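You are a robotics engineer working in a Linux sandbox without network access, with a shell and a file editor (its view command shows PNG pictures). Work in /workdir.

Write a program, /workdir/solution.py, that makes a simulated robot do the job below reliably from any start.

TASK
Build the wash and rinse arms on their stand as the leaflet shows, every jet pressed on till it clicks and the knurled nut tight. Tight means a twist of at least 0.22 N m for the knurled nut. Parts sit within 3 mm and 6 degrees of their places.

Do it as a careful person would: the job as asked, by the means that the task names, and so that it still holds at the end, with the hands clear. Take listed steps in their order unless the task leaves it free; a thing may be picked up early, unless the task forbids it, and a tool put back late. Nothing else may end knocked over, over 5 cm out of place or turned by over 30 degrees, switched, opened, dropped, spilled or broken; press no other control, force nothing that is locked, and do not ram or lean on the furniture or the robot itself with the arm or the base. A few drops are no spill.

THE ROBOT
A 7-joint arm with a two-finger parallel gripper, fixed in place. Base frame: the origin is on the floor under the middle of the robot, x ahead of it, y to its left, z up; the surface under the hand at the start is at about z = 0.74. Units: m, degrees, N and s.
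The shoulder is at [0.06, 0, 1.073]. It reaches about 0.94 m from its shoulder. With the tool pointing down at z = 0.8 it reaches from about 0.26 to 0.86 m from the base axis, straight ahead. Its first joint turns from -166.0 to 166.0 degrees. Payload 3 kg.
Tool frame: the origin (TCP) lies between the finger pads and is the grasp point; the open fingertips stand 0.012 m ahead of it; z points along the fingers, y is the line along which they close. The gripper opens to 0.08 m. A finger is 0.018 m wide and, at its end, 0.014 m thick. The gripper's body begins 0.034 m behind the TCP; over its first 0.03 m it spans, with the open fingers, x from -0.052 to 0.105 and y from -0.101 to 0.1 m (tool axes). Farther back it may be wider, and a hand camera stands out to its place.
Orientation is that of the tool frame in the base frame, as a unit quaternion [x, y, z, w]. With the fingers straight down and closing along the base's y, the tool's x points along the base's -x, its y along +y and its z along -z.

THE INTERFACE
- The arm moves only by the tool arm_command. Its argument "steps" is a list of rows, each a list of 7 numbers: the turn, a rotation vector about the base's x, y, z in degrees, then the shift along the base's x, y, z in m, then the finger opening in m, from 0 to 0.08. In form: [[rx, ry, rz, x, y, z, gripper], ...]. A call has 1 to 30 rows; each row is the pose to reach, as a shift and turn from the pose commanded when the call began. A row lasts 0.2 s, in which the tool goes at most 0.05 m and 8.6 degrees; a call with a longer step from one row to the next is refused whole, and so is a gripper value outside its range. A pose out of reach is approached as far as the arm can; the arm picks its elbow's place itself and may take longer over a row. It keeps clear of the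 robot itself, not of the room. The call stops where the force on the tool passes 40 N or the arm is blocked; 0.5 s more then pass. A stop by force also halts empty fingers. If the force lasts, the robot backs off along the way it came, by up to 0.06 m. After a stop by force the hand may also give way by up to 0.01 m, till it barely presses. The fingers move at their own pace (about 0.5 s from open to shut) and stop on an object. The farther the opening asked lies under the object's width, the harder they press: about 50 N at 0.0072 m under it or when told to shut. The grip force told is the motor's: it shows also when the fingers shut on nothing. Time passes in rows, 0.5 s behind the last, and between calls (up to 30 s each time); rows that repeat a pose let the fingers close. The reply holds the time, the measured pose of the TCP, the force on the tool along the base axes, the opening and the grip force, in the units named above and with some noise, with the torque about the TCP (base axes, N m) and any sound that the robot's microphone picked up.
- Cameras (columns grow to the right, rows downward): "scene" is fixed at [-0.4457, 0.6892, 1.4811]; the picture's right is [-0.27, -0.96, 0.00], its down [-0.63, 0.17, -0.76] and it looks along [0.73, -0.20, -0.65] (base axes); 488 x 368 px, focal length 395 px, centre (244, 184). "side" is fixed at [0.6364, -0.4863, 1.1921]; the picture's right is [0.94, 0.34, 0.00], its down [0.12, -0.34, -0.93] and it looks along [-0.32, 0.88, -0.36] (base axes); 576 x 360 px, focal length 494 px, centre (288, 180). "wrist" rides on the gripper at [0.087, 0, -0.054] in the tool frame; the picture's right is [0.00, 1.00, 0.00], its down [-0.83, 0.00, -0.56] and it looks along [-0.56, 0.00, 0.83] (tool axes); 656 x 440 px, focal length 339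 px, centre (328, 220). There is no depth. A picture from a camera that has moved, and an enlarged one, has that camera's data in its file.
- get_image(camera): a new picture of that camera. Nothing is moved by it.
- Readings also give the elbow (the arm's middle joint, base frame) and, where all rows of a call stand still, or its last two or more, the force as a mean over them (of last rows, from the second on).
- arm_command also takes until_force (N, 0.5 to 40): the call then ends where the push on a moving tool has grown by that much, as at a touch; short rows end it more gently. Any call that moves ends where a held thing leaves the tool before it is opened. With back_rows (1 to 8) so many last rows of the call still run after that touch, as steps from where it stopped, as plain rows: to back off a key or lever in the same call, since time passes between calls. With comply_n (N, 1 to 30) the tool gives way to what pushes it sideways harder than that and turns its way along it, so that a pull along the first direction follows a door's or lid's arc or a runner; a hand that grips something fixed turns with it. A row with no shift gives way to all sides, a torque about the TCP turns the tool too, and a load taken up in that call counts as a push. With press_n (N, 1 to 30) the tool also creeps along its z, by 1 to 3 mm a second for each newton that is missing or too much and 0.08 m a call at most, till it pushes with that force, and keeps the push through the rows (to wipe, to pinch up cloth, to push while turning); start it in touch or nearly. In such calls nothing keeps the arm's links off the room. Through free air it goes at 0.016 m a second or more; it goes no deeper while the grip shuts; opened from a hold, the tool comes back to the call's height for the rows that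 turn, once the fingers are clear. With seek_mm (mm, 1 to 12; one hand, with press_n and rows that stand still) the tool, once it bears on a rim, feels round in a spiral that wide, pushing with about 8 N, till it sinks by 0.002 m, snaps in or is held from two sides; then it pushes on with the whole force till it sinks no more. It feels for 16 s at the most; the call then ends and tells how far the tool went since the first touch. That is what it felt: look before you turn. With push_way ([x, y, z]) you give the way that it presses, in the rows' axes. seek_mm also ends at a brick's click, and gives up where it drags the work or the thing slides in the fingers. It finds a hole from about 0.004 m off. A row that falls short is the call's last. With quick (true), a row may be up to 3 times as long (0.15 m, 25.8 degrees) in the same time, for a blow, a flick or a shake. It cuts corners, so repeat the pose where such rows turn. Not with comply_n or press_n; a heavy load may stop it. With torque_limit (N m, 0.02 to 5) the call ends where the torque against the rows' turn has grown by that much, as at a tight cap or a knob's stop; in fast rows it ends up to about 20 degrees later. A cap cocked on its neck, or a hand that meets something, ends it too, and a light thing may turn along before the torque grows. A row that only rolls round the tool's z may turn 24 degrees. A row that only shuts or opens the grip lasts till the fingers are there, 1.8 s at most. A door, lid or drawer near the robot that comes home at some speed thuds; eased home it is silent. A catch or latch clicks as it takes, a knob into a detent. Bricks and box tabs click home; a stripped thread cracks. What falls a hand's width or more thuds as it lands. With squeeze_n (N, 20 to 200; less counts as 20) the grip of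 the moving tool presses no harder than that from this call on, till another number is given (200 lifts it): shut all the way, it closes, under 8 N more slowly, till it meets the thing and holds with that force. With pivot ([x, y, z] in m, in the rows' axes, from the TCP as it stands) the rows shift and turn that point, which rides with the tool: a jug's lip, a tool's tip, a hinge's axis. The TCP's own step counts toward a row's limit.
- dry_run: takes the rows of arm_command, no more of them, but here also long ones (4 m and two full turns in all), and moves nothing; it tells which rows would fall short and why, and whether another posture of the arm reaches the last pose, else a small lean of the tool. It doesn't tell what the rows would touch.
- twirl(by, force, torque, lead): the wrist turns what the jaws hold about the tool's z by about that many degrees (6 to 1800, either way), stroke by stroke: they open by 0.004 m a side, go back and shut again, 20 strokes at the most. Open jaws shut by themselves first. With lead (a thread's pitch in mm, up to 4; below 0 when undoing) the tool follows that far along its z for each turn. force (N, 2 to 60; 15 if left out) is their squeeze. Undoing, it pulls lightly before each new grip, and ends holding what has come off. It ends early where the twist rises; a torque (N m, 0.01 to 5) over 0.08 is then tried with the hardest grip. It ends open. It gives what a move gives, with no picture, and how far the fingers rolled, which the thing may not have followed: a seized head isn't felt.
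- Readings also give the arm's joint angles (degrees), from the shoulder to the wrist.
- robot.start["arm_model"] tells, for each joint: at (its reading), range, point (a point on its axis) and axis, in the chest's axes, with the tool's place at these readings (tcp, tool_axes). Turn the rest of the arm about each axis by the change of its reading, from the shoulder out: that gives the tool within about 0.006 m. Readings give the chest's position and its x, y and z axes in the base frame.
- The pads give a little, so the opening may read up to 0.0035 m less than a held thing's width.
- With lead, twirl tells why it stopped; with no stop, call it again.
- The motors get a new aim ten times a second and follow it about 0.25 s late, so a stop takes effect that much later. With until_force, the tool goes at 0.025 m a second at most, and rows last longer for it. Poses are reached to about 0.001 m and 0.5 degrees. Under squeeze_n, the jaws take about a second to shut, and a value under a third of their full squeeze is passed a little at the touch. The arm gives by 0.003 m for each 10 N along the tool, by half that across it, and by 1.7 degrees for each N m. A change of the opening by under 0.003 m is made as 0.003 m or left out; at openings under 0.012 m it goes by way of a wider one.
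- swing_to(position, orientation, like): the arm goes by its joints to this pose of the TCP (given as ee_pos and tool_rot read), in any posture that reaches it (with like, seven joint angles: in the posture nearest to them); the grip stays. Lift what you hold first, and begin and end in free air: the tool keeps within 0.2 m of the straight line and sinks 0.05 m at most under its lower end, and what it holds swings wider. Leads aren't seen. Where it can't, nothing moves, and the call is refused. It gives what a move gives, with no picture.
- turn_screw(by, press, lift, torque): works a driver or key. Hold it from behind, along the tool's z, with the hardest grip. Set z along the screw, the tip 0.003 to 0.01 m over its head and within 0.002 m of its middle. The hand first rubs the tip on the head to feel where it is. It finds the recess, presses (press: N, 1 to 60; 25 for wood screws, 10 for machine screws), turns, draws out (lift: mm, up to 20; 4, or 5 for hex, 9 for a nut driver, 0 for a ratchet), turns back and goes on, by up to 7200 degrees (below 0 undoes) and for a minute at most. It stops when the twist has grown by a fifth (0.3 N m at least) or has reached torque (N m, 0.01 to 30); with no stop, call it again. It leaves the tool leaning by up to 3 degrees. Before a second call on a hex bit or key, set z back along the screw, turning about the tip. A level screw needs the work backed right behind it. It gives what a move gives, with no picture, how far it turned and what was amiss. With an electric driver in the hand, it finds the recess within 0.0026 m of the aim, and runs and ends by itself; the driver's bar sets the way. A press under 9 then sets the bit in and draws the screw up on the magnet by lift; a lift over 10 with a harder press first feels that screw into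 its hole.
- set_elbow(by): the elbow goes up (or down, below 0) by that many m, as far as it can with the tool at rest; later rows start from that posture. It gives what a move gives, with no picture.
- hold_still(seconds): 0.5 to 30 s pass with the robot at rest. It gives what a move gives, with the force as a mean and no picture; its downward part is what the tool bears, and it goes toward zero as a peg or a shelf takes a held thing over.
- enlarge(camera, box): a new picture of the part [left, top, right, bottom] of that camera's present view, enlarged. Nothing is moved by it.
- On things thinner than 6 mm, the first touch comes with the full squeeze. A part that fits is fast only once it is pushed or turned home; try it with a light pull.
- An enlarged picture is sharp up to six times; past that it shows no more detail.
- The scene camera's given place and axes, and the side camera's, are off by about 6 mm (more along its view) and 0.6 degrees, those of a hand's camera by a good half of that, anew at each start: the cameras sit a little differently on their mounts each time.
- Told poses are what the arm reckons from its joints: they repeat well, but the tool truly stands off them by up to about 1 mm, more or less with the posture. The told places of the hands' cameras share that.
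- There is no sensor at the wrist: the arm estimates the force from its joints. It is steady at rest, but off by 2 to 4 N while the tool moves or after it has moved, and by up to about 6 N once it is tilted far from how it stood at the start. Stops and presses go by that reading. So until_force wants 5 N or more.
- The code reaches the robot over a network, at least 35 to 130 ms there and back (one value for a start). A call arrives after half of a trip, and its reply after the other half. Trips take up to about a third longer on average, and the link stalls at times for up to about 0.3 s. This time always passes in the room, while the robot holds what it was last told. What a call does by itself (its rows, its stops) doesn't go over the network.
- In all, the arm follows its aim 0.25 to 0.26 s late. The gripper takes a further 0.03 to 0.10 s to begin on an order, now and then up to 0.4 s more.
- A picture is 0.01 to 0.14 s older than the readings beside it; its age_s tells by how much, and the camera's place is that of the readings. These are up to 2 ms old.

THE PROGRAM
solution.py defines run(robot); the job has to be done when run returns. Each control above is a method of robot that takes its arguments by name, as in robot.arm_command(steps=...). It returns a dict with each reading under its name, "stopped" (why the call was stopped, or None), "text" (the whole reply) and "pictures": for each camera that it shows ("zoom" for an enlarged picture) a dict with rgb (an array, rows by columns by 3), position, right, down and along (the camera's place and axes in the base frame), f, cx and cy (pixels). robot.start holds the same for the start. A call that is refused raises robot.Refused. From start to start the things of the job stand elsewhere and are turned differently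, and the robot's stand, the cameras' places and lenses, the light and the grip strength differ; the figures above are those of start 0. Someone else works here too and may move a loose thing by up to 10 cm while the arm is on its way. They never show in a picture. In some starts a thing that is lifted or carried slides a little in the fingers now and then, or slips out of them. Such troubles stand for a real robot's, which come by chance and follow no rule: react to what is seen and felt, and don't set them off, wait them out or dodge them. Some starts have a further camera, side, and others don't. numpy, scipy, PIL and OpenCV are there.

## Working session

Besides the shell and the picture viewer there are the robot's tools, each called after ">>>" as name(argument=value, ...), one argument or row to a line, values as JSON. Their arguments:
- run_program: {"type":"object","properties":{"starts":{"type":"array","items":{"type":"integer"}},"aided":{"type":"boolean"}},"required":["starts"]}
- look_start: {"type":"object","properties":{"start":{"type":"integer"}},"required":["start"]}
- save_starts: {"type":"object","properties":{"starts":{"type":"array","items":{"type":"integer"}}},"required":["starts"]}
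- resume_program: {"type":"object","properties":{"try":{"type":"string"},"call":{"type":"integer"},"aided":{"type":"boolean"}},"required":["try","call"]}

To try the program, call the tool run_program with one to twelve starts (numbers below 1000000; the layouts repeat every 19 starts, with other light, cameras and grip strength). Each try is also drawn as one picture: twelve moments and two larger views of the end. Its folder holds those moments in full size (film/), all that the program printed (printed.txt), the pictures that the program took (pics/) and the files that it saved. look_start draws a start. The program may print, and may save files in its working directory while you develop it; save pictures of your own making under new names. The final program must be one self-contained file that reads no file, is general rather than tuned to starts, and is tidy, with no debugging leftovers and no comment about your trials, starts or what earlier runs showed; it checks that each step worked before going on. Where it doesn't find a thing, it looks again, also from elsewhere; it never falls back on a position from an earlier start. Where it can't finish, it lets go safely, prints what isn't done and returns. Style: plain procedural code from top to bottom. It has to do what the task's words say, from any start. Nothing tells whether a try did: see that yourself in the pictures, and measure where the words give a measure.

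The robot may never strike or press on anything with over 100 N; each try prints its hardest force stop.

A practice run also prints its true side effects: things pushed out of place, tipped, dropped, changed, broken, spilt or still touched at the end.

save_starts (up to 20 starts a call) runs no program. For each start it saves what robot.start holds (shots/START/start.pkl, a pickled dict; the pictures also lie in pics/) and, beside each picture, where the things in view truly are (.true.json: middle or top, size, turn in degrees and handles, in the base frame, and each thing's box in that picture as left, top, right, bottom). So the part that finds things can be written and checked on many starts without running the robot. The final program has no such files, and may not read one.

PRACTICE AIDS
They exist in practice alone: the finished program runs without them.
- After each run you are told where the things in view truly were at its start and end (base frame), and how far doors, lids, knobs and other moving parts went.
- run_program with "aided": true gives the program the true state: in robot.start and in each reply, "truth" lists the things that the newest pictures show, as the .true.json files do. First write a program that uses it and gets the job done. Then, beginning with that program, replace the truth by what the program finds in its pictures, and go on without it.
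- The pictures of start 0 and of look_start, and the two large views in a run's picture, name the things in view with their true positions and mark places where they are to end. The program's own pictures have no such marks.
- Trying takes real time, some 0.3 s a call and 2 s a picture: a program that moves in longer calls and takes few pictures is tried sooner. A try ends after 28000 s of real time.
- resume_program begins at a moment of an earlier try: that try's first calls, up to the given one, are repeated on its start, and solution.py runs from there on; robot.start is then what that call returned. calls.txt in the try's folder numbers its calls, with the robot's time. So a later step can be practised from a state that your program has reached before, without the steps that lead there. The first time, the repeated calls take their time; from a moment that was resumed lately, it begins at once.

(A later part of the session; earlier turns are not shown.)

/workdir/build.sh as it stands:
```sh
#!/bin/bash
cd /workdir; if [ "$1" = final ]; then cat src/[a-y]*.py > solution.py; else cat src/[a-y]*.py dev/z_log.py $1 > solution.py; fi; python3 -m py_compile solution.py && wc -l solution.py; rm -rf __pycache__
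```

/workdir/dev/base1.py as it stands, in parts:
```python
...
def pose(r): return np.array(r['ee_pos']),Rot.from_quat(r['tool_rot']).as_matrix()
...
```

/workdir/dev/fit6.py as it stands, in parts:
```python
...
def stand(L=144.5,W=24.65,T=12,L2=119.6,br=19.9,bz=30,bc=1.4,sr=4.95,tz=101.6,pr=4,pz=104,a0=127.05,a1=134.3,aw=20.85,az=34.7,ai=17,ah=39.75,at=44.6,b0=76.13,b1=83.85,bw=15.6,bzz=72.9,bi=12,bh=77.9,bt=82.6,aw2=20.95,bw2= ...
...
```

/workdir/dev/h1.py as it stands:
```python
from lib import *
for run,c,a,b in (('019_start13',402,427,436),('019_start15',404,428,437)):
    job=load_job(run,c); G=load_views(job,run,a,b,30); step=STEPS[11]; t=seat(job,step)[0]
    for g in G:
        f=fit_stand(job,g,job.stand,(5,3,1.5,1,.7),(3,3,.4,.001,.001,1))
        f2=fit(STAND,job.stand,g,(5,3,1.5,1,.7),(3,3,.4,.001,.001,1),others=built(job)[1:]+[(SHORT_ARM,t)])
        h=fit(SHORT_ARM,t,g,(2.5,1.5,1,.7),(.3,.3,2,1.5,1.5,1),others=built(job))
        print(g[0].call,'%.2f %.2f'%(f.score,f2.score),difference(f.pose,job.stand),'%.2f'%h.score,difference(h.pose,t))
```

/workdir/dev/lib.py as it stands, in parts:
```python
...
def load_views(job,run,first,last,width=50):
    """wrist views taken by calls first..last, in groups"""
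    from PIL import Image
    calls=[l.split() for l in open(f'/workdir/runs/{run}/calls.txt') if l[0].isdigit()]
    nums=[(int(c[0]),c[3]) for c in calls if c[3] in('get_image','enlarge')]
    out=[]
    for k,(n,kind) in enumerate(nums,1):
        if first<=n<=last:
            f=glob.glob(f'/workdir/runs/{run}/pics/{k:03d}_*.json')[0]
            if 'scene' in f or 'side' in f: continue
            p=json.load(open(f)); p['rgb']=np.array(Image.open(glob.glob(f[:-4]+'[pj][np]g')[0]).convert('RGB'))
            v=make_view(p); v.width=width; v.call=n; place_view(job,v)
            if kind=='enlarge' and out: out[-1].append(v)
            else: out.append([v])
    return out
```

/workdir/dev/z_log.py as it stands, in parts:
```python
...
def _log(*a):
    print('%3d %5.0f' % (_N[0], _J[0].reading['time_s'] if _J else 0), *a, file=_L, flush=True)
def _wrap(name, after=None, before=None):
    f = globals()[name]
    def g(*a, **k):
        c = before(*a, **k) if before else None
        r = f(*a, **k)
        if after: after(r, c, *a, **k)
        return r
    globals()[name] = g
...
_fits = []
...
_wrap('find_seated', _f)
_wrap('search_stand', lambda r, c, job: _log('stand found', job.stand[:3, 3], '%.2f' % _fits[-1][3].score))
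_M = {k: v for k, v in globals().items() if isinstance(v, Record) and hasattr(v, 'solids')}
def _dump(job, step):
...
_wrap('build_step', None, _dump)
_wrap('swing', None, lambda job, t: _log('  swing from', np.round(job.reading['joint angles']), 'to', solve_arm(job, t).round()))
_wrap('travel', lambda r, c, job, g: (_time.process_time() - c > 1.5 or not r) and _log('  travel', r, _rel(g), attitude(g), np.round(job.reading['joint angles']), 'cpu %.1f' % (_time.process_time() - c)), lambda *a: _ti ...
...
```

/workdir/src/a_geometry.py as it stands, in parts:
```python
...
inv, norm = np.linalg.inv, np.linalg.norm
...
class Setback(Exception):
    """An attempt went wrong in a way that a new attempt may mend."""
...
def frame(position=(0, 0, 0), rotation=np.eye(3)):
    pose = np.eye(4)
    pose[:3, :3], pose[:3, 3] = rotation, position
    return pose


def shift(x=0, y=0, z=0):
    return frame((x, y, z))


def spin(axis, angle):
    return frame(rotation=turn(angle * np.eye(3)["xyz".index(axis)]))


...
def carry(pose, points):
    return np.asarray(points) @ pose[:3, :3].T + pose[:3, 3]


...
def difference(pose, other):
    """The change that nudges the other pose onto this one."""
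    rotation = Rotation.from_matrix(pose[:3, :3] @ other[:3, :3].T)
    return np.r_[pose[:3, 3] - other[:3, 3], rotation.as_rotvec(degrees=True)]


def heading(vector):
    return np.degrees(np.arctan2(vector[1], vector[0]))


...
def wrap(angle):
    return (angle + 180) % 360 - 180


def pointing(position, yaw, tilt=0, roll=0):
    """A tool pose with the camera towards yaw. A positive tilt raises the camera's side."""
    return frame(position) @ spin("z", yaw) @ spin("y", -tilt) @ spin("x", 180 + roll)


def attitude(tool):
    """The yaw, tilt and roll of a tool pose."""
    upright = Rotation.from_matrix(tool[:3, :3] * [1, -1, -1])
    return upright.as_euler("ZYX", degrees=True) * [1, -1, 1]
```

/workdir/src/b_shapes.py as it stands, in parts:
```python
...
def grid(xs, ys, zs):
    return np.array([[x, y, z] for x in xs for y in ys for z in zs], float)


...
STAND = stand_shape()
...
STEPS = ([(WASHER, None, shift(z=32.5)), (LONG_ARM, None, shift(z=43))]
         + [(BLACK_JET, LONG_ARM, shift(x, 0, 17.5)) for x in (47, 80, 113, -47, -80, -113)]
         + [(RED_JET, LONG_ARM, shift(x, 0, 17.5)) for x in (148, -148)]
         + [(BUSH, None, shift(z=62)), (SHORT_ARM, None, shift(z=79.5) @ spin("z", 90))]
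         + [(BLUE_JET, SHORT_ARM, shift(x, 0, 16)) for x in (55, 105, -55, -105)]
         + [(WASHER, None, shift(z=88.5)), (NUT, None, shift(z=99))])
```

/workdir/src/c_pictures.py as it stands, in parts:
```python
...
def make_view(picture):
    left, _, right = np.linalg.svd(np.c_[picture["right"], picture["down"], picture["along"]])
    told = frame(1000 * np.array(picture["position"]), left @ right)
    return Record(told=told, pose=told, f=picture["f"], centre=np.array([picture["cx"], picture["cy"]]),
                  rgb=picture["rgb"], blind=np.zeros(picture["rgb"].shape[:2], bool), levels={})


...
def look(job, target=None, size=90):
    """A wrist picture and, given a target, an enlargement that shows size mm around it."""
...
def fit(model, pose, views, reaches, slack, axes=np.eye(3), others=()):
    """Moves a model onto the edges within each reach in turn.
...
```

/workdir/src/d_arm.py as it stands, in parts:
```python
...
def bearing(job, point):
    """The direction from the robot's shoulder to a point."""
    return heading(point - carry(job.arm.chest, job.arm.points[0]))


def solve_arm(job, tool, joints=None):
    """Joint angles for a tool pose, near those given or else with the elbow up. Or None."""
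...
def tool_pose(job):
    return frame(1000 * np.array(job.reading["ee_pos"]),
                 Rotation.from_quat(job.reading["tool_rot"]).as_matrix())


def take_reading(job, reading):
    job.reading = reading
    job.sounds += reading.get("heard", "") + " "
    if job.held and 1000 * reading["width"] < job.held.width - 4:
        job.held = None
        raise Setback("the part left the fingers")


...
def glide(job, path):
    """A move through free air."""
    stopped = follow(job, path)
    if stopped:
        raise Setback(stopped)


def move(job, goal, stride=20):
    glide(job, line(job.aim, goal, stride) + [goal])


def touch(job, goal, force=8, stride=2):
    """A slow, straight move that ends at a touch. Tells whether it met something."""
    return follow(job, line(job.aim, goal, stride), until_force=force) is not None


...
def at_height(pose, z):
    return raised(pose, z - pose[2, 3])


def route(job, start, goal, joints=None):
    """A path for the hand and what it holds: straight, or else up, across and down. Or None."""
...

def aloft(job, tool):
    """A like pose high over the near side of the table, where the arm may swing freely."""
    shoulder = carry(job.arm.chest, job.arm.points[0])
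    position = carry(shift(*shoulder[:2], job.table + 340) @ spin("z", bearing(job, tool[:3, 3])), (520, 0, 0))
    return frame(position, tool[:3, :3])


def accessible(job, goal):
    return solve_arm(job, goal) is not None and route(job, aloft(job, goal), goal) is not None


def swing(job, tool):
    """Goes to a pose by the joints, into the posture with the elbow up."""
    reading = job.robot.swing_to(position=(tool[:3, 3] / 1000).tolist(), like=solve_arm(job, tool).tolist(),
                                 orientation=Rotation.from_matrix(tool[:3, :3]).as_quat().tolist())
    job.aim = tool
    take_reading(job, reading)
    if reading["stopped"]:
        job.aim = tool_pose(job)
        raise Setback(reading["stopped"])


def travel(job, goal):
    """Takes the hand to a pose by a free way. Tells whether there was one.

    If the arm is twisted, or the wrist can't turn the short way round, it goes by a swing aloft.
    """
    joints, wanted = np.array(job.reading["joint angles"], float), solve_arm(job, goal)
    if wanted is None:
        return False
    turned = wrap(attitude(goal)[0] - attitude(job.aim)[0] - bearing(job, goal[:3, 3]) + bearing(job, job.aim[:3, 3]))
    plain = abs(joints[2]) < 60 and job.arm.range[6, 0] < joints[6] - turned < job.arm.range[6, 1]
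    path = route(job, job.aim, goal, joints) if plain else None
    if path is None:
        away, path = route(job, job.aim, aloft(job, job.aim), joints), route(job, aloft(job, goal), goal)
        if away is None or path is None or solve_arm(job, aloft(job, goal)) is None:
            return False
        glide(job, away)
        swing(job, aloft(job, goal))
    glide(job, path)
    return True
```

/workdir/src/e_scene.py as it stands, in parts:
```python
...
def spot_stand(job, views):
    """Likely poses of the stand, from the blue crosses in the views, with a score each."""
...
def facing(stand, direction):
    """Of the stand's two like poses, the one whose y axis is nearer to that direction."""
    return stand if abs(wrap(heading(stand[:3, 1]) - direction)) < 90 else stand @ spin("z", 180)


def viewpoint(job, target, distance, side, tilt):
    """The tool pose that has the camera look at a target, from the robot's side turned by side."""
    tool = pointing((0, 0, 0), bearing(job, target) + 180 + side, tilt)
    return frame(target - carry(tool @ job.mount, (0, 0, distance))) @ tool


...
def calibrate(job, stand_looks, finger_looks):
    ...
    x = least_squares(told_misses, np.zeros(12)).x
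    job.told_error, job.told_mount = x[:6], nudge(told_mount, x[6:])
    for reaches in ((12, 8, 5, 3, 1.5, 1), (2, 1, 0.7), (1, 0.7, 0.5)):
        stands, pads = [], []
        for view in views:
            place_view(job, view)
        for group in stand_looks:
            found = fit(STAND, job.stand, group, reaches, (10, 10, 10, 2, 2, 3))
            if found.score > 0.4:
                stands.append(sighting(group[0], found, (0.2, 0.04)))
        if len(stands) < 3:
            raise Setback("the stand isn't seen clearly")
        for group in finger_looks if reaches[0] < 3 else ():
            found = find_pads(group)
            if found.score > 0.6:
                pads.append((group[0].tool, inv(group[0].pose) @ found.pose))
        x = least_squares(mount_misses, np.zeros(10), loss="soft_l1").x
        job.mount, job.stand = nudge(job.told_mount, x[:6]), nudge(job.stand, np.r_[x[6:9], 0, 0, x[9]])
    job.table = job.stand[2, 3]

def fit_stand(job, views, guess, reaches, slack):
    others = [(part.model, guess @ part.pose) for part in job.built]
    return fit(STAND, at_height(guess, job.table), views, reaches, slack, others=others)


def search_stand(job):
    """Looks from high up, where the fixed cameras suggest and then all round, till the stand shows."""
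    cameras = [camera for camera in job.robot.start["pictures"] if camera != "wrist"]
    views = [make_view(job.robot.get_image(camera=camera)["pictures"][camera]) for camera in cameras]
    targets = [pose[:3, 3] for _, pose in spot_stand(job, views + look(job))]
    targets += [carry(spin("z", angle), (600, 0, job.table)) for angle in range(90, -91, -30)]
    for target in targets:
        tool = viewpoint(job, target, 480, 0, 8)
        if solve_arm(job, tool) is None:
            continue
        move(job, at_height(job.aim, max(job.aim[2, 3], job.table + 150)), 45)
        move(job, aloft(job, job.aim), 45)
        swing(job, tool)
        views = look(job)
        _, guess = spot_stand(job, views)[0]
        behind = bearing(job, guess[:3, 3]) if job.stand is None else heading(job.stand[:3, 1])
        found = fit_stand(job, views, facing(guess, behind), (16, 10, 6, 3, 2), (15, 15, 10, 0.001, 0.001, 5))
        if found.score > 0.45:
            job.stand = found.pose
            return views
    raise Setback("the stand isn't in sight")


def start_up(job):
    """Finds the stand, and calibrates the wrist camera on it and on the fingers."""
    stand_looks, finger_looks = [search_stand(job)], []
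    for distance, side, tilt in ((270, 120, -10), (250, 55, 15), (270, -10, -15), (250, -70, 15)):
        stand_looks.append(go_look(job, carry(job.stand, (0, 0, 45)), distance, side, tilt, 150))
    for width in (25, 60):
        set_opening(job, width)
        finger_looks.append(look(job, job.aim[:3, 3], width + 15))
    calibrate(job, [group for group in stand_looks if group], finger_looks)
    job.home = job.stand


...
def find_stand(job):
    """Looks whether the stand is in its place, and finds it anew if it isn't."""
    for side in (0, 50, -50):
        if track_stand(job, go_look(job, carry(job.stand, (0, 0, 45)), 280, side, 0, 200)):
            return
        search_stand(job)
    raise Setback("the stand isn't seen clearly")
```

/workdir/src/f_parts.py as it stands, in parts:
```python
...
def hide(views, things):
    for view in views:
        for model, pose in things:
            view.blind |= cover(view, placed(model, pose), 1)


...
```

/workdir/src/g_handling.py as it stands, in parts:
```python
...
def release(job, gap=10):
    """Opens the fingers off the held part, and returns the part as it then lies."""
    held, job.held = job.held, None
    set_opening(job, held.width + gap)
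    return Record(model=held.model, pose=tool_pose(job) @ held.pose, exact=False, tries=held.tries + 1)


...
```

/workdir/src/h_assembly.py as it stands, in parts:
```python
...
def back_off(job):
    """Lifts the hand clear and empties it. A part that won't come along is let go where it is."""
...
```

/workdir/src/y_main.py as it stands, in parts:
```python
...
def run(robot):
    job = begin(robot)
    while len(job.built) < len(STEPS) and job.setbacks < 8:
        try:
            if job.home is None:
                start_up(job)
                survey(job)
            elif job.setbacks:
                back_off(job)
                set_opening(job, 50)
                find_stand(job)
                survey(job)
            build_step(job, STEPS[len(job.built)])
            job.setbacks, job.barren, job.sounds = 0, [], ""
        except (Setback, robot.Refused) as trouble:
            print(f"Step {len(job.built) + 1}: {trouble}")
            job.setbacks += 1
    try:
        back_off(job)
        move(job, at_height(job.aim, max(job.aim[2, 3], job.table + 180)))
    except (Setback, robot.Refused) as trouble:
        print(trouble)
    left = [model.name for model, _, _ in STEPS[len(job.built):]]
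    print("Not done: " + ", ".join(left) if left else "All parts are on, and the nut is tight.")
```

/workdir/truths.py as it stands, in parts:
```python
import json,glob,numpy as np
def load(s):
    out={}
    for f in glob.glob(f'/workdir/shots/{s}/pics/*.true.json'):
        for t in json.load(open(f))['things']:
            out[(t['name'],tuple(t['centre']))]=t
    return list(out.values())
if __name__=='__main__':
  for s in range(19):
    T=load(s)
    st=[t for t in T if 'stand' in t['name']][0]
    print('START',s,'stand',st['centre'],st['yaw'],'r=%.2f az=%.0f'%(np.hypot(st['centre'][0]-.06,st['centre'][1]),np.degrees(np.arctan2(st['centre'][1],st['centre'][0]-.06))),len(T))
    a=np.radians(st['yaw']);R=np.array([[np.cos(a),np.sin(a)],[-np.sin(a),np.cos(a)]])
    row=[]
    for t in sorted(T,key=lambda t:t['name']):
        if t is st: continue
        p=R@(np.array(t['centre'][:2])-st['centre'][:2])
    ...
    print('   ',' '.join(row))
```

```bash
cd /workdir && ls runs/019_start13/pics | grep json | sed -n 1,22p | tr '\n' ' '; grep -n -e get_image -e enlarge runs/019_start13/calls.txt | head -20 | cut -d' ' -f1,4 | tr '\n' ' '; ls runs/019_start13/pics | grep json | tail -3; grep -e get_image -e enlarge runs/019_start13/calls.txt | tail -3
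```

```text
000_scene.json 000_side.json 000_wrist.json 001_scene.json 002_side.json 003_wrist.json 008_wrist.json 010_wrist.json 011_zoom.json 014_wrist.json 015_zoom.json 017_wrist.json 018_zoom.json 021_wrist.json 022_zoom.json 024_wrist.json 025_zoom.json 027_wrist.json 028_zoom.json 031_wrist.json 033_wrist.json 035_wrist.json 1:1 get_image 2:2 get_image 3:3 get_image 7:7 get_image 9:9 get_image 10:10 enlarge 12:12 get_image 13:13 enlarge 15:15 get_image 16:16 enlarge 18:18 get_image 19:19 enlarge 21:21 get_image 22:22 enlarge 24:24 get_image 25:25 enlarge 27:27 get_image 29:29 get_image 31:31 get_image 33:33 get_image 781_zoom.json
783_wrist.json
784_zoom.json
726 1006.1 s enlarge
728 1010.7 s get_image
729 1010.7 s enlarge
```

```bash
cd /workdir && python3 - <<'E'
p='dev/lib.py'; s=open(p).read()
s=s.replace("""    for k,(n,kind) in enumerate(nums,1):
        if first<=n<=last:
            f=glob.glob(f'/workdir/runs/{run}/pics/{k:03d}_*.json')[0]
""","""    files=sorted((f for f in glob.glob(f'/workdir/runs/{run}/pics/*.json') if '/000_' not in f),key=lambda f:int(f.split('/')[-1].split('_')[0]))
    for f,(n,kind) in zip(files[::-1][::-1],nums[len(nums)-len(files):]):
        if first<=n<=last:
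""")
open(p,'w').write(s)
E
cd dev; python3 h1.py
```

```text
429 0.27 0.53 [ 2.28 -2.18  0.18 -0.   -0.    1.07] 0.63 [-0.34 -0.34 -0.39 -0.33 -0.93  0.3 ]
432 0.34 0.58 [-0.23 -0.14  0.32  0.    0.   -0.07] 0.43 [-0.04 -0.17 -1.21 -0.54 -0.54 -0.17]
435 0.29 0.49 [-0.1   0.08  0.02  0.   -0.    0.05] 0.55 [-0.28 -0.34 -0.08 -0.84 -0.82  0.24]
430 0.41 0.49 [ 0.51  0.01  0.05 -0.    0.    0.04] 0.64 [-0.25  0.34  1.61 -1.01  0.03  0.05]
433 0.35 0.58 [-0.13  0.11  0.17  0.    0.    0.07] 0.43 [ 0.26 -0.24  0.68 -1.14 -0.27  0.22]
436 0.31 0.50 [ 0.03  0.32  0.02  0.   -0.    0.08] 0.44 [ 0.23  0.39 -0.14 -1.35 -0.48 -0.12]
```

```bash
cd /workdir && python3 - <<'E'
p='src/d_arm.py'; s=open(p).read()
a=s.index('def aloft(')
s=s[:a]+'''def aloft(job, tool):
    """A pose high over the table with the upper arm upright, where the arm may swing freely."""
    shoulder = carry(job.arm.chest, job.arm.points[0])
    position = carry(shift(*shoulder[:2], job.table + 340) @ spin("z", bearing(job, tool[:3, 3])), (555, 0, 0))
    return pointing(position, attitude(tool)[0])


def accessible(job, goal):
    return solve_arm(job, goal) is not None and route(job, aloft(job, goal), goal) is not None


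def swing(job, tool):
    """Goes to a pose by the joints, into the posture with the elbow up. Tells whether it could."""
    joints = solve_arm(job, tool)
    if joints is None:
        return False
    try:
        if abs(job.reading["joint angles"][2]) > 30:
            take_reading(job, job.robot.set_elbow(by=0.3))
        reading = job.robot.swing_to(position=(tool[:3, 3] / 1000).tolist(), like=joints.tolist(),
                                     orientation=Rotation.from_matrix(tool[:3, :3]).as_quat().tolist())
    except job.robot.Refused:
        return False
    job.reading = reading
    job.aim = tool_pose(job) if reading["stopped"] else tool
    take_reading(job, reading)
    if reading["stopped"]:
        raise Setback(reading["stopped"])
    return True


def direct_route(job, goal):
    """A route from where the hand is, unless the wrist can't turn the short way round."""
    joints, (low, high) = np.array(job.reading["joint angles"], float), job.arm.range[6]
    yaws = [attitude(tool)[0] - bearing(job, tool[:3, 3]) for tool in (job.aim, goal)]
    return route(job, job.aim, goal, joints) if low < joints[6] - wrap(yaws[1] - yaws[0]) < high else None


def travel(job, goal):
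    """Takes the hand to a pose by a free way, if need be by a swing aloft. Tells whether it could."""
    if solve_arm(job, goal) is None:
        return False
    path = direct_route(job, goal)
    if path is None or abs(job.reading["joint angles"][2]) > 50:
        away = direct_route(job, aloft(job, job.aim))
        if away and accessible(job, goal):
            glide(job, away)
            path = route(job, job.aim, goal) if swing(job, aloft(job, goal)) else direct_route(job, goal)
    if path:
        glide(job, path)
    return bool(path)
'''
open(p,'w').write(s)

p='src/e_scene.py'; s=open(p).read()
a=s.index('def fit_stand('); b=s.index('def start_up')
s=s[:a]+'''def fit_stand(job, views, guess, reaches, slack):
    """Fits the stand, but for what the parts on it and the next one may hide."""
    parts = [(part.model, part.pose) for part in job.built]
    parts += [(model, place) for model, carrier, place in STEPS[len(parts):][:1] if carrier is None]
    others = [(model, guess @ pose) for model, pose in parts]
    return fit(STAND, at_height(guess, job.table), views, reaches, slack, others=others)


def search_stand(job):
    """Looks from high up, where the fixed cameras suggest and then all round, till the stand shows."""
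    cameras = [camera for camera in job.robot.start["pictures"] if camera != "wrist"]
    views = [make_view(job.robot.get_image(camera=camera)["pictures"][camera]) for camera in cameras]
    targets = [pose[:3, 3] for _, pose in spot_stand(job, views + look(job))]
    targets += [carry(spin("z", angle), (600, 0, job.table)) for angle in range(90, -91, -30)]
    move(job, at_height(job.aim, max(job.aim[2, 3], job.table + 150)), 45)
    move(job, aloft(job, job.aim), 45)
    for target in targets:
        if not swing(job, viewpoint(job, target, 480, 0, 8)):
            continue
        views = look(job)
        _, guess = spot_stand(job, views)[0]
        guess = facing(guess, bearing(job, guess[:3, 3]) if job.stand is None else heading(job.stand[:3, 1]))
        fits = [fit_stand(job, views, guess @ frame(offset), (14, 8, 5, 3, 2), (15, 15, 8, 0.001, 0.001, 5))
                for offset in grid((-12, 0, 12), (-12, 0, 12), [0])]
        found = max(fits, key=lambda found: found.score)
        if found.score > 0.42:
            job.stand = found.pose
            return views
    raise Setback("the stand isn't in sight")


'''+s[b:]
s=s.replace('''    if found.score > 0.4:
        job.stand = found.pose
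    return found.score > 0.4''','''    if found.score > 0.36:
        job.stand = found.pose
    return found.score > 0.36''')
s=s.replace('''    for side in (0, 50, -50):
        if track_stand''','''    if job.setbacks % 3 == 2:
        search_stand(job)
    for side in (0, 50, -50):
        if track_stand''')
open(p,'w').write(s)

p='src/h_assembly.py'; s=open(p).read()
s+='''

def leave(job):
    """Ends with the hand empty and clear. At worst a held part is lowered and left where it is."""
    try:
        back_off(job)
    except (Setback, job.robot.Refused):
        if job.held:
            touch(job, at_height(job.aim, job.table), 7, 4)
            release(job)
    move(job, at_height(job.aim, max(job.aim[2, 3], job.table + 180)))
'''
open(p,'w').write(s)
p='src/y_main.py'; s=open(p).read()
s=s.replace('''        back_off(job)
        move(job, at_height(job.aim, max(job.aim[2, 3], job.table + 180)))
''','''        leave(job)
''')
open(p,'w').write(s)
p='dev/z_log.py'; s=open(p).read()
s=s.replace("""_wrap('swing', None, lambda job, t: _log('  swing from', np.round(job.reading['joint angles']), 'to', solve_arm(job, t).round()))""","""_wrap('swing', lambda r, c, job, t: _log('  swing', r, c, 'to', np.round(job.reading['joint angles'])), lambda job, t: np.round(job.reading['joint angles']))
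_wrap('track_stand', lambda r, c, job, v: (_fits[-1][3].score < .45 or norm(difference(job.stand, c)[:2]) > 2) and _log('  track %.2f' % _fits[-1][3].score, len(v), difference(_fits[-1][3].pose, c)), lambda job, v: job.stand)""")
s=s.replace("'%.2f' % _fits[-1][3].score))\n_M","'%.2f' % max(f[3].score for f in _fits[-9:])))\n_M")
open(p,'w').write(s)
E
./build.sh
```

```text
1632 solution.py
```

>>> run_program(
  starts=[13,10,3,15],
)

```text
start 13: the program ran to its end; ended at 1153 s after 759 calls; force stops 0; side effects: none; picture: runs/020_start13/film.png
truly, at the start (base frame, m): spray arm stand middle [0.354, 0.406, 0.792], turned -40.0 degrees; thrust washer middle [0.297, 0.693, 0.758], turned -45.0 degrees; long wash arm middle [0.122, 0.691, 0.76], turned 45.0 degrees; spacer bush middle [0.577, 0.463, 0.751], turned 141.0 degrees; short rinse arm middle [0.576, 0.115, 0.758], turned 16.0 degrees; thrust washer middle [0.622, 0.368, 0.758], turned -45.0 degrees; black wash jet middle [0.108, 0.556, 0.757], turned 28.0 degrees; black wash jet middle [0.191, 0.539, 0.757], turned 172.0 degrees; black wash jet middle [0.185, 0.66, 0.757], turned -142.0 degrees; black wash jet middle [0.105, 0.602, 0.757], turned -37.0 degrees; black wash jet middle [0.264, 0.614, 0.757], turned 142.0 degrees; black wash jet middle [0.104, 0.49, 0.757], turned -104.0 degrees; red drive jet middle [0.079, 0.794, 0.749], turned -40.0 degrees; red drive jet middle [0.237, 0.726, 0.757], turned 70.0 degrees; blue rinse jet middle [0.488, 0.227, 0.756], turned 145.0 degrees; blue rinse jet middle [0.528, 0.314, 0.756], turned 78.0 degrees
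truly, at the end (base frame, m): spray arm stand middle [0.354, 0.406, 0.792], turned -40.0 degrees; thrust washer middle [0.354, 0.406, 0.828], turned -111.0 degrees; long wash arm middle [0.353, 0.406, 0.787], turned -40.0 degrees; spacer bush middle [0.354, 0.406, 0.802], turned 95.0 degrees; short rinse arm middle [0.354, 0.406, 0.823], turned 51.0 degrees; thrust washer middle [0.354, 0.406, 0.772], turned -83.0 degrees; black wash jet middle [0.317, 0.437, 0.801], turned -151.0 degrees; black wash jet middle [0.389, 0.376, 0.801], turned -180.0 degrees; black wash jet middle [0.292, 0.458, 0.801], turned 41.0 degrees; black wash jet middle [0.267, 0.479, 0.801], turned 144.0 degrees; black wash jet middle [0.414, 0.354, 0.801], turned 155.0 degrees; black wash jet middle [0.439, 0.333, 0.801], turned -116.0 degrees; red drive jet middle [0.241, 0.502, 0.801], turned 142.0 degrees; red drive jet middle [0.466, 0.31, 0.801], turned 68.0 degrees; blue rinse jet middle [0.319, 0.364, 0.835], turned 79.0 degrees; blue rinse jet middle [0.389, 0.449, 0.835], turned 159.0 degrees
All parts are on, and the nut is tight.

start 10: the program ran to its end; ended at 1186 s after 782 calls; force stops 0; side effects: none; picture: runs/020_start10/film.png
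truly, at the start (base frame, m): spray arm stand middle [0.464, 0.48, 0.792], turned -48.0 degrees; thrust washer middle [0.402, 0.72, 0.758], turned -46.0 degrees; long wash arm middle [0.228, 0.721, 0.76], turned 44.0 degrees; spacer bush middle [0.665, 0.381, 0.759], turned -44.0 degrees; short rinse arm middle [0.719, 0.237, 0.758], turned 48.0 degrees; thrust washer middle [0.714, 0.412, 0.758], turned -42.0 degrees; black wash jet middle [0.153, 0.717, 0.749], turned -137.0 degrees; black wash jet middle [0.198, 0.552, 0.757], turned 125.0 degrees; black wash jet middle [0.246, 0.59, 0.757], turned 179.0 degrees; black wash jet middle [0.306, 0.595, 0.757], turned -150.0 degrees; black wash jet middle [0.321, 0.662, 0.757], turned -123.0 degrees; black wash jet middle [0.192, 0.76, 0.749], turned -128.0 degrees; red drive jet middle [0.236, 0.808, 0.749], turned -180.0 degrees; red drive jet middle [0.372, 0.785, 0.757], turned 128.0 degrees; blue rinse jet middle [0.603, 0.127, 0.756], turned 101.0 degrees; blue rinse jet middle [0.562, 0.156, 0.756], turned -23.0 degrees
truly, at the end (base frame, m): spray arm stand middle [0.464, 0.48, 0.792], turned -48.0 degrees; thrust washer middle [0.464, 0.48, 0.772], turned -112.0 degrees; long wash arm middle [0.464, 0.48, 0.787], turned 132.0 degrees; spacer bush middle [0.464, 0.48, 0.802], turned -59.0 degrees; short rinse arm middle [0.464, 0.48, 0.823], turned 42.0 degrees; thrust washer middle [0.464, 0.481, 0.828], turned -80.0 degrees; black wash jet middle [0.388, 0.565, 0.801], turned 44.0 degrees; black wash jet middle [0.432, 0.515, 0.801], turned -67.0 degrees; black wash jet middle [0.539, 0.396, 0.801], turned -174.0 degrees; black wash jet middle [0.495, 0.445, 0.801], turned -138.0 degrees; black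 wash jet middle [0.517, 0.421, 0.801], turned -121.0 degrees; black wash jet middle [0.41, 0.54, 0.801], turned 40.0 degrees; red drive jet middle [0.365, 0.591, 0.801], turned 50.0 degrees; red drive jet middle [0.562, 0.37, 0.801], turned 164.0 degrees; blue rinse jet middle [0.424, 0.443, 0.835], turned 10.0 degrees; blue rinse jet middle [0.542, 0.551, 0.835], turned 54.0 degrees
All parts are on, and the nut is tight.

start 3: the program ran to its end; ended at 1555 s after 1141 calls; force stops 1, the hardest at 42 N; side effects: none; picture: runs/020_start3/film.png
truly, at the start (base frame, m): spray arm stand middle [0.413, 0.404, 0.792], turned -45.0 degrees; thrust washer middle [0.332, 0.658, 0.758], turned -45.0 degrees; long wash arm middle [0.158, 0.655, 0.76], turned 45.0 degrees; spacer bush middle [0.705, 0.293, 0.759], turned -28.0 degrees; short rinse arm middle [0.655, 0.158, 0.758], turned 45.0 degrees; thrust washer middle [0.658, 0.332, 0.758], turned -45.0 degrees; black wash jet middle [0.165, 0.534, 0.757], turned -52.0 degrees; black wash jet middle [0.245, 0.606, 0.757], turned 143.0 degrees; black wash jet middle [0.294, 0.576, 0.757], turned 33.0 degrees; black wash jet middle [0.189, 0.431, 0.749], turned 47.0 degrees; black wash jet middle [0.19, 0.497, 0.757], turned 23.0 degrees; black wash jet middle [0.192, 0.558, 0.757], turned 118.0 degrees; red drive jet middle [0.299, 0.725, 0.757], turned 126.0 degrees; red drive jet middle [0.351, 0.756, 0.749], turned -7.0 degrees; blue rinse jet middle [0.704, 0.13, 0.748], turned -120.0 degrees; blue rinse jet middle [0.484, 0.104, 0.756], turned -18.0 degrees
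truly, at the end (base frame, m): spray arm stand middle [0.413, 0.404, 0.792], turned -45.0 degrees; long wash arm middle [0.413, 0.405, 0.787], turned -45.0 degrees; spacer bush middle [0.413, 0.404, 0.802], turned -55.0 degrees; short rinse arm middle [0.591, 0.168, 0.758], turned 74.0 degrees; thrust washer middle [0.658, 0.332, 0.758], turned -45.0 degrees; black wash jet middle [0.356, 0.461, 0.801], turned 128.0 degrees; black wash jet middle [0.469, 0.348, 0.801], turned 112.0 degrees; black wash jet middle [0.446, 0.372, 0.801], turned 29.0 degrees; black wash jet middle [0.333, 0.485, 0.801], turned -116.0 degrees; black wash jet middle [0.493, 0.325, 0.801], turned 35.0 degrees; black wash jet middle [0.379, 0.438, 0.801], turned -26.0 degrees; red drive jet middle [0.517, 0.3, 0.801], turned 134.0 degrees; red drive jet middle [0.308, 0.509, 0.801], turned -95.0 degrees; blue rinse jet middle [0.562, 0.067, 0.771], turned -116.0 degrees; blue rinse jet middle [0.576, 0.115, 0.771], turned -35.0 degrees; blue rinse jet middle [0.607, 0.22, 0.771], turned -85.0 degrees
Step 2: the part left the fingers
Step 4: there is no free way to set the black jet down
Step 16: the blue jet doesn't click
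Step 16: the blue jet doesn't click
Step 16: the blue jet doesn't click
Step 16: the blue jet doesn't click
Step 16: the blue jet doesn't click
Step 16: the blue jet doesn't sit in its place
Step 16: the place for the blue jet isn't seen clearly
Step 16: the stand isn't in sight
Not done: blue jet, washer, nut

start 15: the program ran to its end; ended at 1735 s after 1055 calls; force stops 0; side effects: none; picture: runs/020_start15/film.png
truly, at the start (base frame, m): spray arm stand middle [0.426, 0.535, 0.792], turned -46.0 degrees; thrust washer middle [0.332, 0.799, 0.758], turned -45.0 degrees; long wash arm middle [0.158, 0.797, 0.76], turned 45.0 degrees; spacer bush middle [0.736, 0.498, 0.751], turned 86.0 degrees; short rinse arm middle [0.582, 0.288, 0.758], turned 48.0 degrees; thrust washer middle [0.658, 0.474, 0.758], turned -45.0 degrees; black wash jet middle [0.268, 0.691, 0.757], turned 153.0 degrees; black wash jet middle [0.205, 0.701, 0.757], turned -136.0 degrees; black wash jet middle [0.245, 0.638, 0.749], turned -78.0 degrees; black wash jet middle [0.169, 0.565, 0.749], turned 151.0 degrees; black wash jet middle [0.215, 0.75, 0.757], turned -58.0 degrees; black wash jet middle [0.148, 0.7, 0.757], turned -169.0 degrees; red drive jet middle [0.269, 0.819, 0.757], turned 137.0 degrees; red drive jet middle [0.276, 0.743, 0.757], turned -45.0 degrees; blue rinse jet middle [0.771, 0.275, 0.748], turned -137.0 degrees; blue rinse jet middle [0.438, 0.296, 0.756], turned -43.0 degrees
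truly, at the end (base frame, m): spray arm stand middle [0.426, 0.535, 0.792], turned -46.0 degrees; thrust washer middle [0.425, 0.535, 0.828], turned -81.0 degrees; long wash arm middle [0.425, 0.535, 0.787], turned -46.0 degrees; spacer bush middle [0.426, 0.535, 0.802], turned -55.0 degrees; short rinse arm middle [0.426, 0.535, 0.823], turned 45.0 degrees; black wash jet middle [0.481, 0.478, 0.801], turned 150.0 degrees; black wash jet middle [0.393, 0.569, 0.801], turned 53.0 degrees; black wash jet middle [0.458, 0.501, 0.801], turned -64.0 degrees; black wash jet middle [0.504, 0.454, 0.801], turned 151.0 degrees; black wash jet middle [0.37, 0.593, 0.801], turned 127.0 degrees; black wash jet middle [0.347, 0.616, 0.801], turned -119.0 degrees; red drive jet middle [0.322, 0.642, 0.801], turned 36.0 degrees; red drive jet middle [0.528, 0.429, 0.801], turned -46.0 degrees; blue rinse jet middle [0.387, 0.497, 0.835], turned 23.0 degrees; blue rinse jet middle [0.501, 0.609, 0.835], turned 19.0 degrees; blue rinse jet middle [0.465, 0.574, 0.835], turned -139.0 degrees
Step 8: the black jet doesn't sit in its place
Step 11: no bush lies where one was seen
Step 11: no bush lies where one was seen
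Step 15: no blue jet lies where one was seen
Step 16: no blue jet is in sight
All parts are on, and the nut is tight.
```

View /workdir/runs/020_start13/film.png

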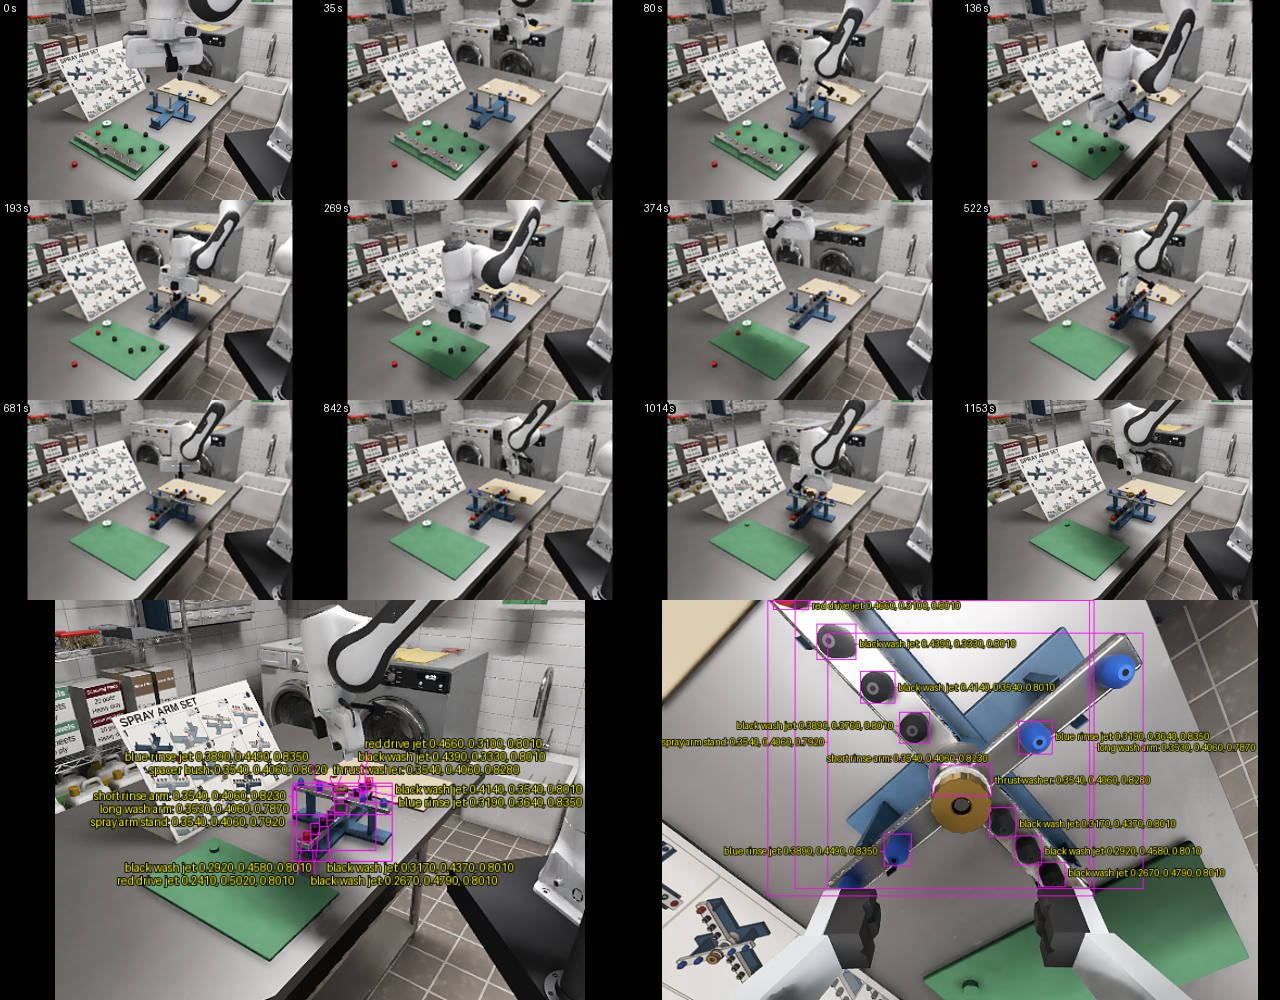

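```bash
cd /workdir && sed -n '/STEP 16/,$p' runs/020_start13/log.txt | cut -c1-150; echo; sed -n '/STEP 16/,$p' runs/020_start3/log.txt | cut -c1-130 | grep -v survey | head -60
```

```text
597   794 STEP 16 blue jet [-105.    0.   16.]
600   799   swing True [  4.   1.  50. 116.  -1.  63.  36.] to [ -7.   1.  37. 116.  -1.  63.  46.]
606   806  match blue jet 2 False 0.86+0.54 [244.1   0.8  15.3] lean 90 
606   806  grasp cost 123 [-77.9 -35.2  -0. ] [5.  0.  9.3] open 32 False cpu 0.2
614   816  picked sc 0.85 [-0.3 -0.1 -0.  -0.   0.   0.1] w 14.3
616   816  grip 0.85/0.85 [ 0.  -0.   0.   0.   0.3  0.1] d049
616   816  set down [238.8  16.3  24.5] [-137.9   35.    -0. ] lean 20 cpu 0.1
619   823   swing True [-56.  21.  90. 115. -23.  67. -58.] to [  2.   1.  27. 116.  -0.  63. -14.]
621   828  release z24.6 [0.8, -0.2, 0.8] [ 15.  50.  19.  92. -21.  77.   1.]
629   840  match blue jet 2 False 0.81+0.41 [238.1  12.2  17.8] lean 0 
629   840  grasp cost 3 [-48.   -0.4  -0.2] [-0.   0.   4.5] open 32 True cpu 0.2
637   850  picked sc 0.84 [ 0.  -0.2 -0.   0.1  0.   0. ] w 14.3
640   854  grip 0.75/0.80 [ 0.3  0.   0.1  0.   0.5 -0. ] d050
642   854  seat True 0.59 0.62 [ 0.7 -0.3  0.3  0.   0.   0.3] d051
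644   858  threaded at [ 0. -0.] yaw [-129.7   -0.2    0.7]
645   858    < arm_command  row 8: touch; the commanded pose now lies on the row's line, as far al z101.8 [-1.3, -0.1, 2.6] 
645   860  release z101.8 [-1.3, -0.1, 2.6] [  6.   6.  46. 156. -14.  20.  15.]
650   868   swing True [  7.   1.  48. 116.  -1.  63.   6.] to [ 33.   1.  22. 116.  -1.  63.   5.]
654   873    < arm_command snap row 11: touch; the commanded pose now lies on the row's line, as far a z117.5 [-1.6, -1.0, 4.4] 
658   878  seated 0.87 [ 0.4 -0.6  0.6  0.8  0.2  0. ] d052
658   878 STEP 17 washer [ 0.   0.  88.5]
664   886  match washer 2 False 0.80+0.80 [-228.2  182.3   18.5] lean 0 
664   886  grasp cost 8 [-59.7  -0.3   0.2] [-0.  0.  6.] open 52 True cpu 0.3
672   896  picked sc 0.79 [ 0.3 -0.3 -0.  -0.1  0.   0. ] w 35.0
675   899  grip 0.73/0.74 [-0.5 -0.   0.   0.   0.5  0. ] d053
677   899  seat True 0.69 [-0.3 -0.7 -0.3 -0.  -0.   0.1] d054
679   902  threaded at [0. 0.] yaw [-124.9   -0.5    0.2]
680   903  release z100.0 [0.9, 0.0, 0.3] [ 20.  19.  32. 137. -22.  28.  14.]
688   912  seated 0.69 [ 0.  -0.4  0.1  2.9 -0.9 -0.1] d055
688   912 STEP 18 nut [ 0.  0. 99.]
694   921  match nut 2 False 0.56+0.22 [185.3 -92.4  15.9] lean 1 
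694   921  grasp cost 3 [-93.1  -0.7  -0.4] [0.  0.  6.5] open 50 True cpu 0.2
702   931  picked sc 0.60 [ 0.3  0.1 -0.1 -0.4 -0.   0. ] w 33.4
705   933  grip 0.55/0.55 [-0.2 -0.  -0.   0.1  0.5 -0. ] d056
707   933  seat True 0.68 [ 0.4  0.3 -0.2 -0.   0.   0.1] d057
709   936  threaded at [0. 0.] yaw [-125.   -1.   -0.]
709   936  release z115.6 [-0.8, -0.1, 0.6] [ 22.  16.  30. 138. -17.  29.  11.]
717   944  seated 0.53 [-0.1 -0.1  8.9  0.5 -0.4  0. ] d058
728  1022  seated 0.55 [-0.1 -0.1  4.7  0.2 -0.1  0.1] d059
739  1101  seated 0.56 [-0.  -0.   0.6  0.9  0.2  0. ] d060
743  1107    < twirl  the twist at the wrist rose to the torque asked for z105.2 [-0.5, 1.2, 1.6] 189.0
750  1143  seated 0.55 [ 0.1 -0.2  0.4  0.8 -0.4  0. ] d061
756  1150  seated 0.55 [-0.  -0.  -0.2  0.8  0.3  0. ] d062
759  1153 END cpu 57

689   947 STEP 16 blue jet [-105.    0.   16.]
695   954  match blue jet 2 False 0.85+0.44 [399.   11.9   7.9] lean 90 
695   954  grasp cost 125 [149.8 -29.9   0. ] [3.3 0.  7.1] open 32 False cpu 0.3
703   966  picked sc 0.85 [-0.3 -0.  -0.1 -0.1 -0.1  0.2] w 14.5
705   966  grip 0.89/0.90 [-0.5  0.1 -0.2  0.  -0.6  0.1] d052
705   966  set down [350.    8.2  24.3] [149.8  38.    0. ] lean 23 cpu 0.1
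707   971  release z24.4 [-1.3, -0.2, 0.0] [-2. 58. 14. 76. 11. 77. 34.]
715   981  match blue jet 2 False 0.86+0.48 [349.9   8.4  17.8] lean 1 
715   981  grasp cost 3 [-60.3  -0.5  -0.3] [ 0.  -0.   4.4] open 32 True cpu 0.2
723   991  picked sc 0.82 [-0.  -0.  -0.   0.1  0.  -0. ] w 14.7
726   994  grip 0.81/0.82 [ 0.2  0.1 -0.1  0.1  0.7  0. ] d053
728   994  seat True 0.61 0.61 [-0.4 -0.1  0.1  0.   0.   0.1] d054
730   996    < arm_command  row 5: touch; the commanded pose now lies on the row's line, as far al z106.2 [-0.9, -0.5, 0.3] 
733  1002  threaded at [1.1 0. ] yaw [-134.2   -0.4    0.9]
734  1002    < arm_command  row 9: touch; the commanded pose now lies on the row's line, as far al z101.1 [-1.5, -0.3, 8.0] 
734  1004  release z101.1 [-1.5, -0.3, 8.0] [  8.  11.  38. 150. -20.  22.  18.]
740  1011    < arm_command  row 14: touch; the commanded pose now lies on the row's line, as far a z118.4 [-1.3, -1.3, 8.7] 
743  1016    < arm_command  row 14: touch; the commanded pose now lies on the row's line, as far a z117.9 [-0.8, -1.9, 7.9] 
746  1022    < arm_command  row 15: touch; the commanded pose now lies on the row's line, as far a z118.4 [-1.0, 0.3, 7.8] 
749  1027    < arm_command  row 18: touch; the commanded pose now lies on the row's line, as far a z117.8 [0.0, -0.8, 8.7] 
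750  1033 SETBACK the blue jet doesn't click
761  1048   swing True [-11. -16.  92. 116.  18.  65.  40.] to [ 56.   1.  23. 116.  -1.  63.   0.]
773  1064 STEP 16 blue jet [-105.    0.   16.]
776  1069  seated 0.84 [ 0.  -0.4  1.3  0.8  0.5  0. ] d055
780  1073    < arm_command  row 13: touch; the commanded pose now lies on the row's line, as far a z118.5 [-1.0, 0.5, 6.9] 
783  1078    < arm_command  row 15: touch; the commanded pose now lies on the row's line, as far a z118.5 [-1.3, 1.3, 7.0] 
786  1083    < arm_command  row 17: touch; the commanded pose now lies on the row's line, as far a z117.9 [-2.6, -0.5, 9.6] 
789  1089    < arm_command  row 20: touch; the commanded pose now lies on the row's line, as far a z118.1 [-2.0, -1.4, 8.0] 
790  1095 SETBACK the blue jet doesn't click
799  1103   swing True [ 24.   1.  26. 116.  -0.  62.  35.] to [ 46. -26.   1. 139.   0.  75.  -1.]
800  1103   swing False [ 46. -26.   1. 139.   0.  75.  -1.] to [ 46. -26.   1. 139.   0.  75.  -1.]
801  1105   swing True [ 46. -26.   1. 139.   0.  75.  -1.] to [ 47. -25.   2. 138.   1.  75.  -1.]
802  1105 stand found [413.8 405.  737.5] 0.44
807  1114   swing True [ 67.   1. -26. 116.   1.  63. -28.] to [ 84.   1.   0. 116.  -0.  63.  30.]
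822  1134 STEP 16 blue jet [-105.    0.   16.]
825  1140  seated 0.84 [ 0.1 -0.4  1.1  0.8  0.6  0. ] d056
829  1144    < arm_command  row 14: touch; the commanded pose now lies on the row's line, as far a z118.3 [-1.7, -0.4, 8.5] 
832  1149    < arm_command  row 16: touch; the commanded pose now lies on the row's line, as far a z118.0 [-0.2, -0.5, 9.0] 
835  1155    < arm_command  row 18: touch; the commanded pose now lies on the row's line, as far a z117.9 [-1.0, 0.2, 8.4] 
838  1161    < arm_command  row 20: the force on the tool passed its limit at 42 N (the readings a z116.6 [-1.6, 0.4, 5.7] 
839  1167 SETBACK the blue jet doesn't click
848  1180   swing True [ 80.   1. -39. 116.   1.  63. -28.] to [ 98.   1. -10. 116.   0.  63.  69.]
864  1199 STEP 16 blue jet [-105.    0.   16.]
867  1205  seated 0.84 [-0.5  0.8 -2.   0.3 -0.8  0. ] d057
871  1209    < arm_command  row 15: touch; the commanded pose now lies on the row's line, as far a z118.5 [0.3, -1.7, 7.0] 
874  1214    < arm_command  row 17: touch; the commanded pose now lies on the row's line, as far a z118.3 [-2.1, -0.6, 7.9] 
877  1220    < arm_command  row 17: touch; the commanded pose now lies on the row's line, as far a z118.5 [-2.4, -0.1, 9.3] 
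880  1226    < arm_command  row 19: touch; the commanded pose now lies on the row's line, as far a z117.8 [-0.8, -1.2, 6.9] 
881  1231 SETBACK the blue jet doesn't click
890  1244   swing True [ 72.   1. -31. 117.   0.  62. -28.] to [ 90.   1.  -3. 116.  -0.  63.  53.]
904  1262 STEP 16 blue jet [-105.    0.   16.]
907  1268  seated 0.87 [-0.5  1.3 -0.3  0.3 -0.3  0. ] d058
911  1272    < arm_command  row 15: touch; the commanded pose now lies on the row's line, as far a z118.6 [-0.3, 0.5, 8.1] 
914  1277    < arm_command  row 15: touch; the commanded pose now lies on the row's line, as far a z118.6 [-2.4, 0.3, 5.6] 
917  1283    < arm_command  row 18: touch; the commanded pose now lies on the row's line, as far a z118.2 [-1.7, -1.2, 9.4] 
920  1289    < arm_command  row 20: touch; the commanded pose now lies on the row's line, as far a z118.6 [-1.1, -1.8, 8.2] 
921  1294 SETBACK the blue jet doesn't click
930  1303   swing True [ 45.   1.   5. 116.   0.  63.  35.] to [ 46. -26.   2. 139.   1.  75.  -1.]
931  1303 stand found [430.7 420.8 710.1] 0.43
934  1306   track 0.08 2 [ 0.2  1.6 29.  -0.   0.  -0.3]
```

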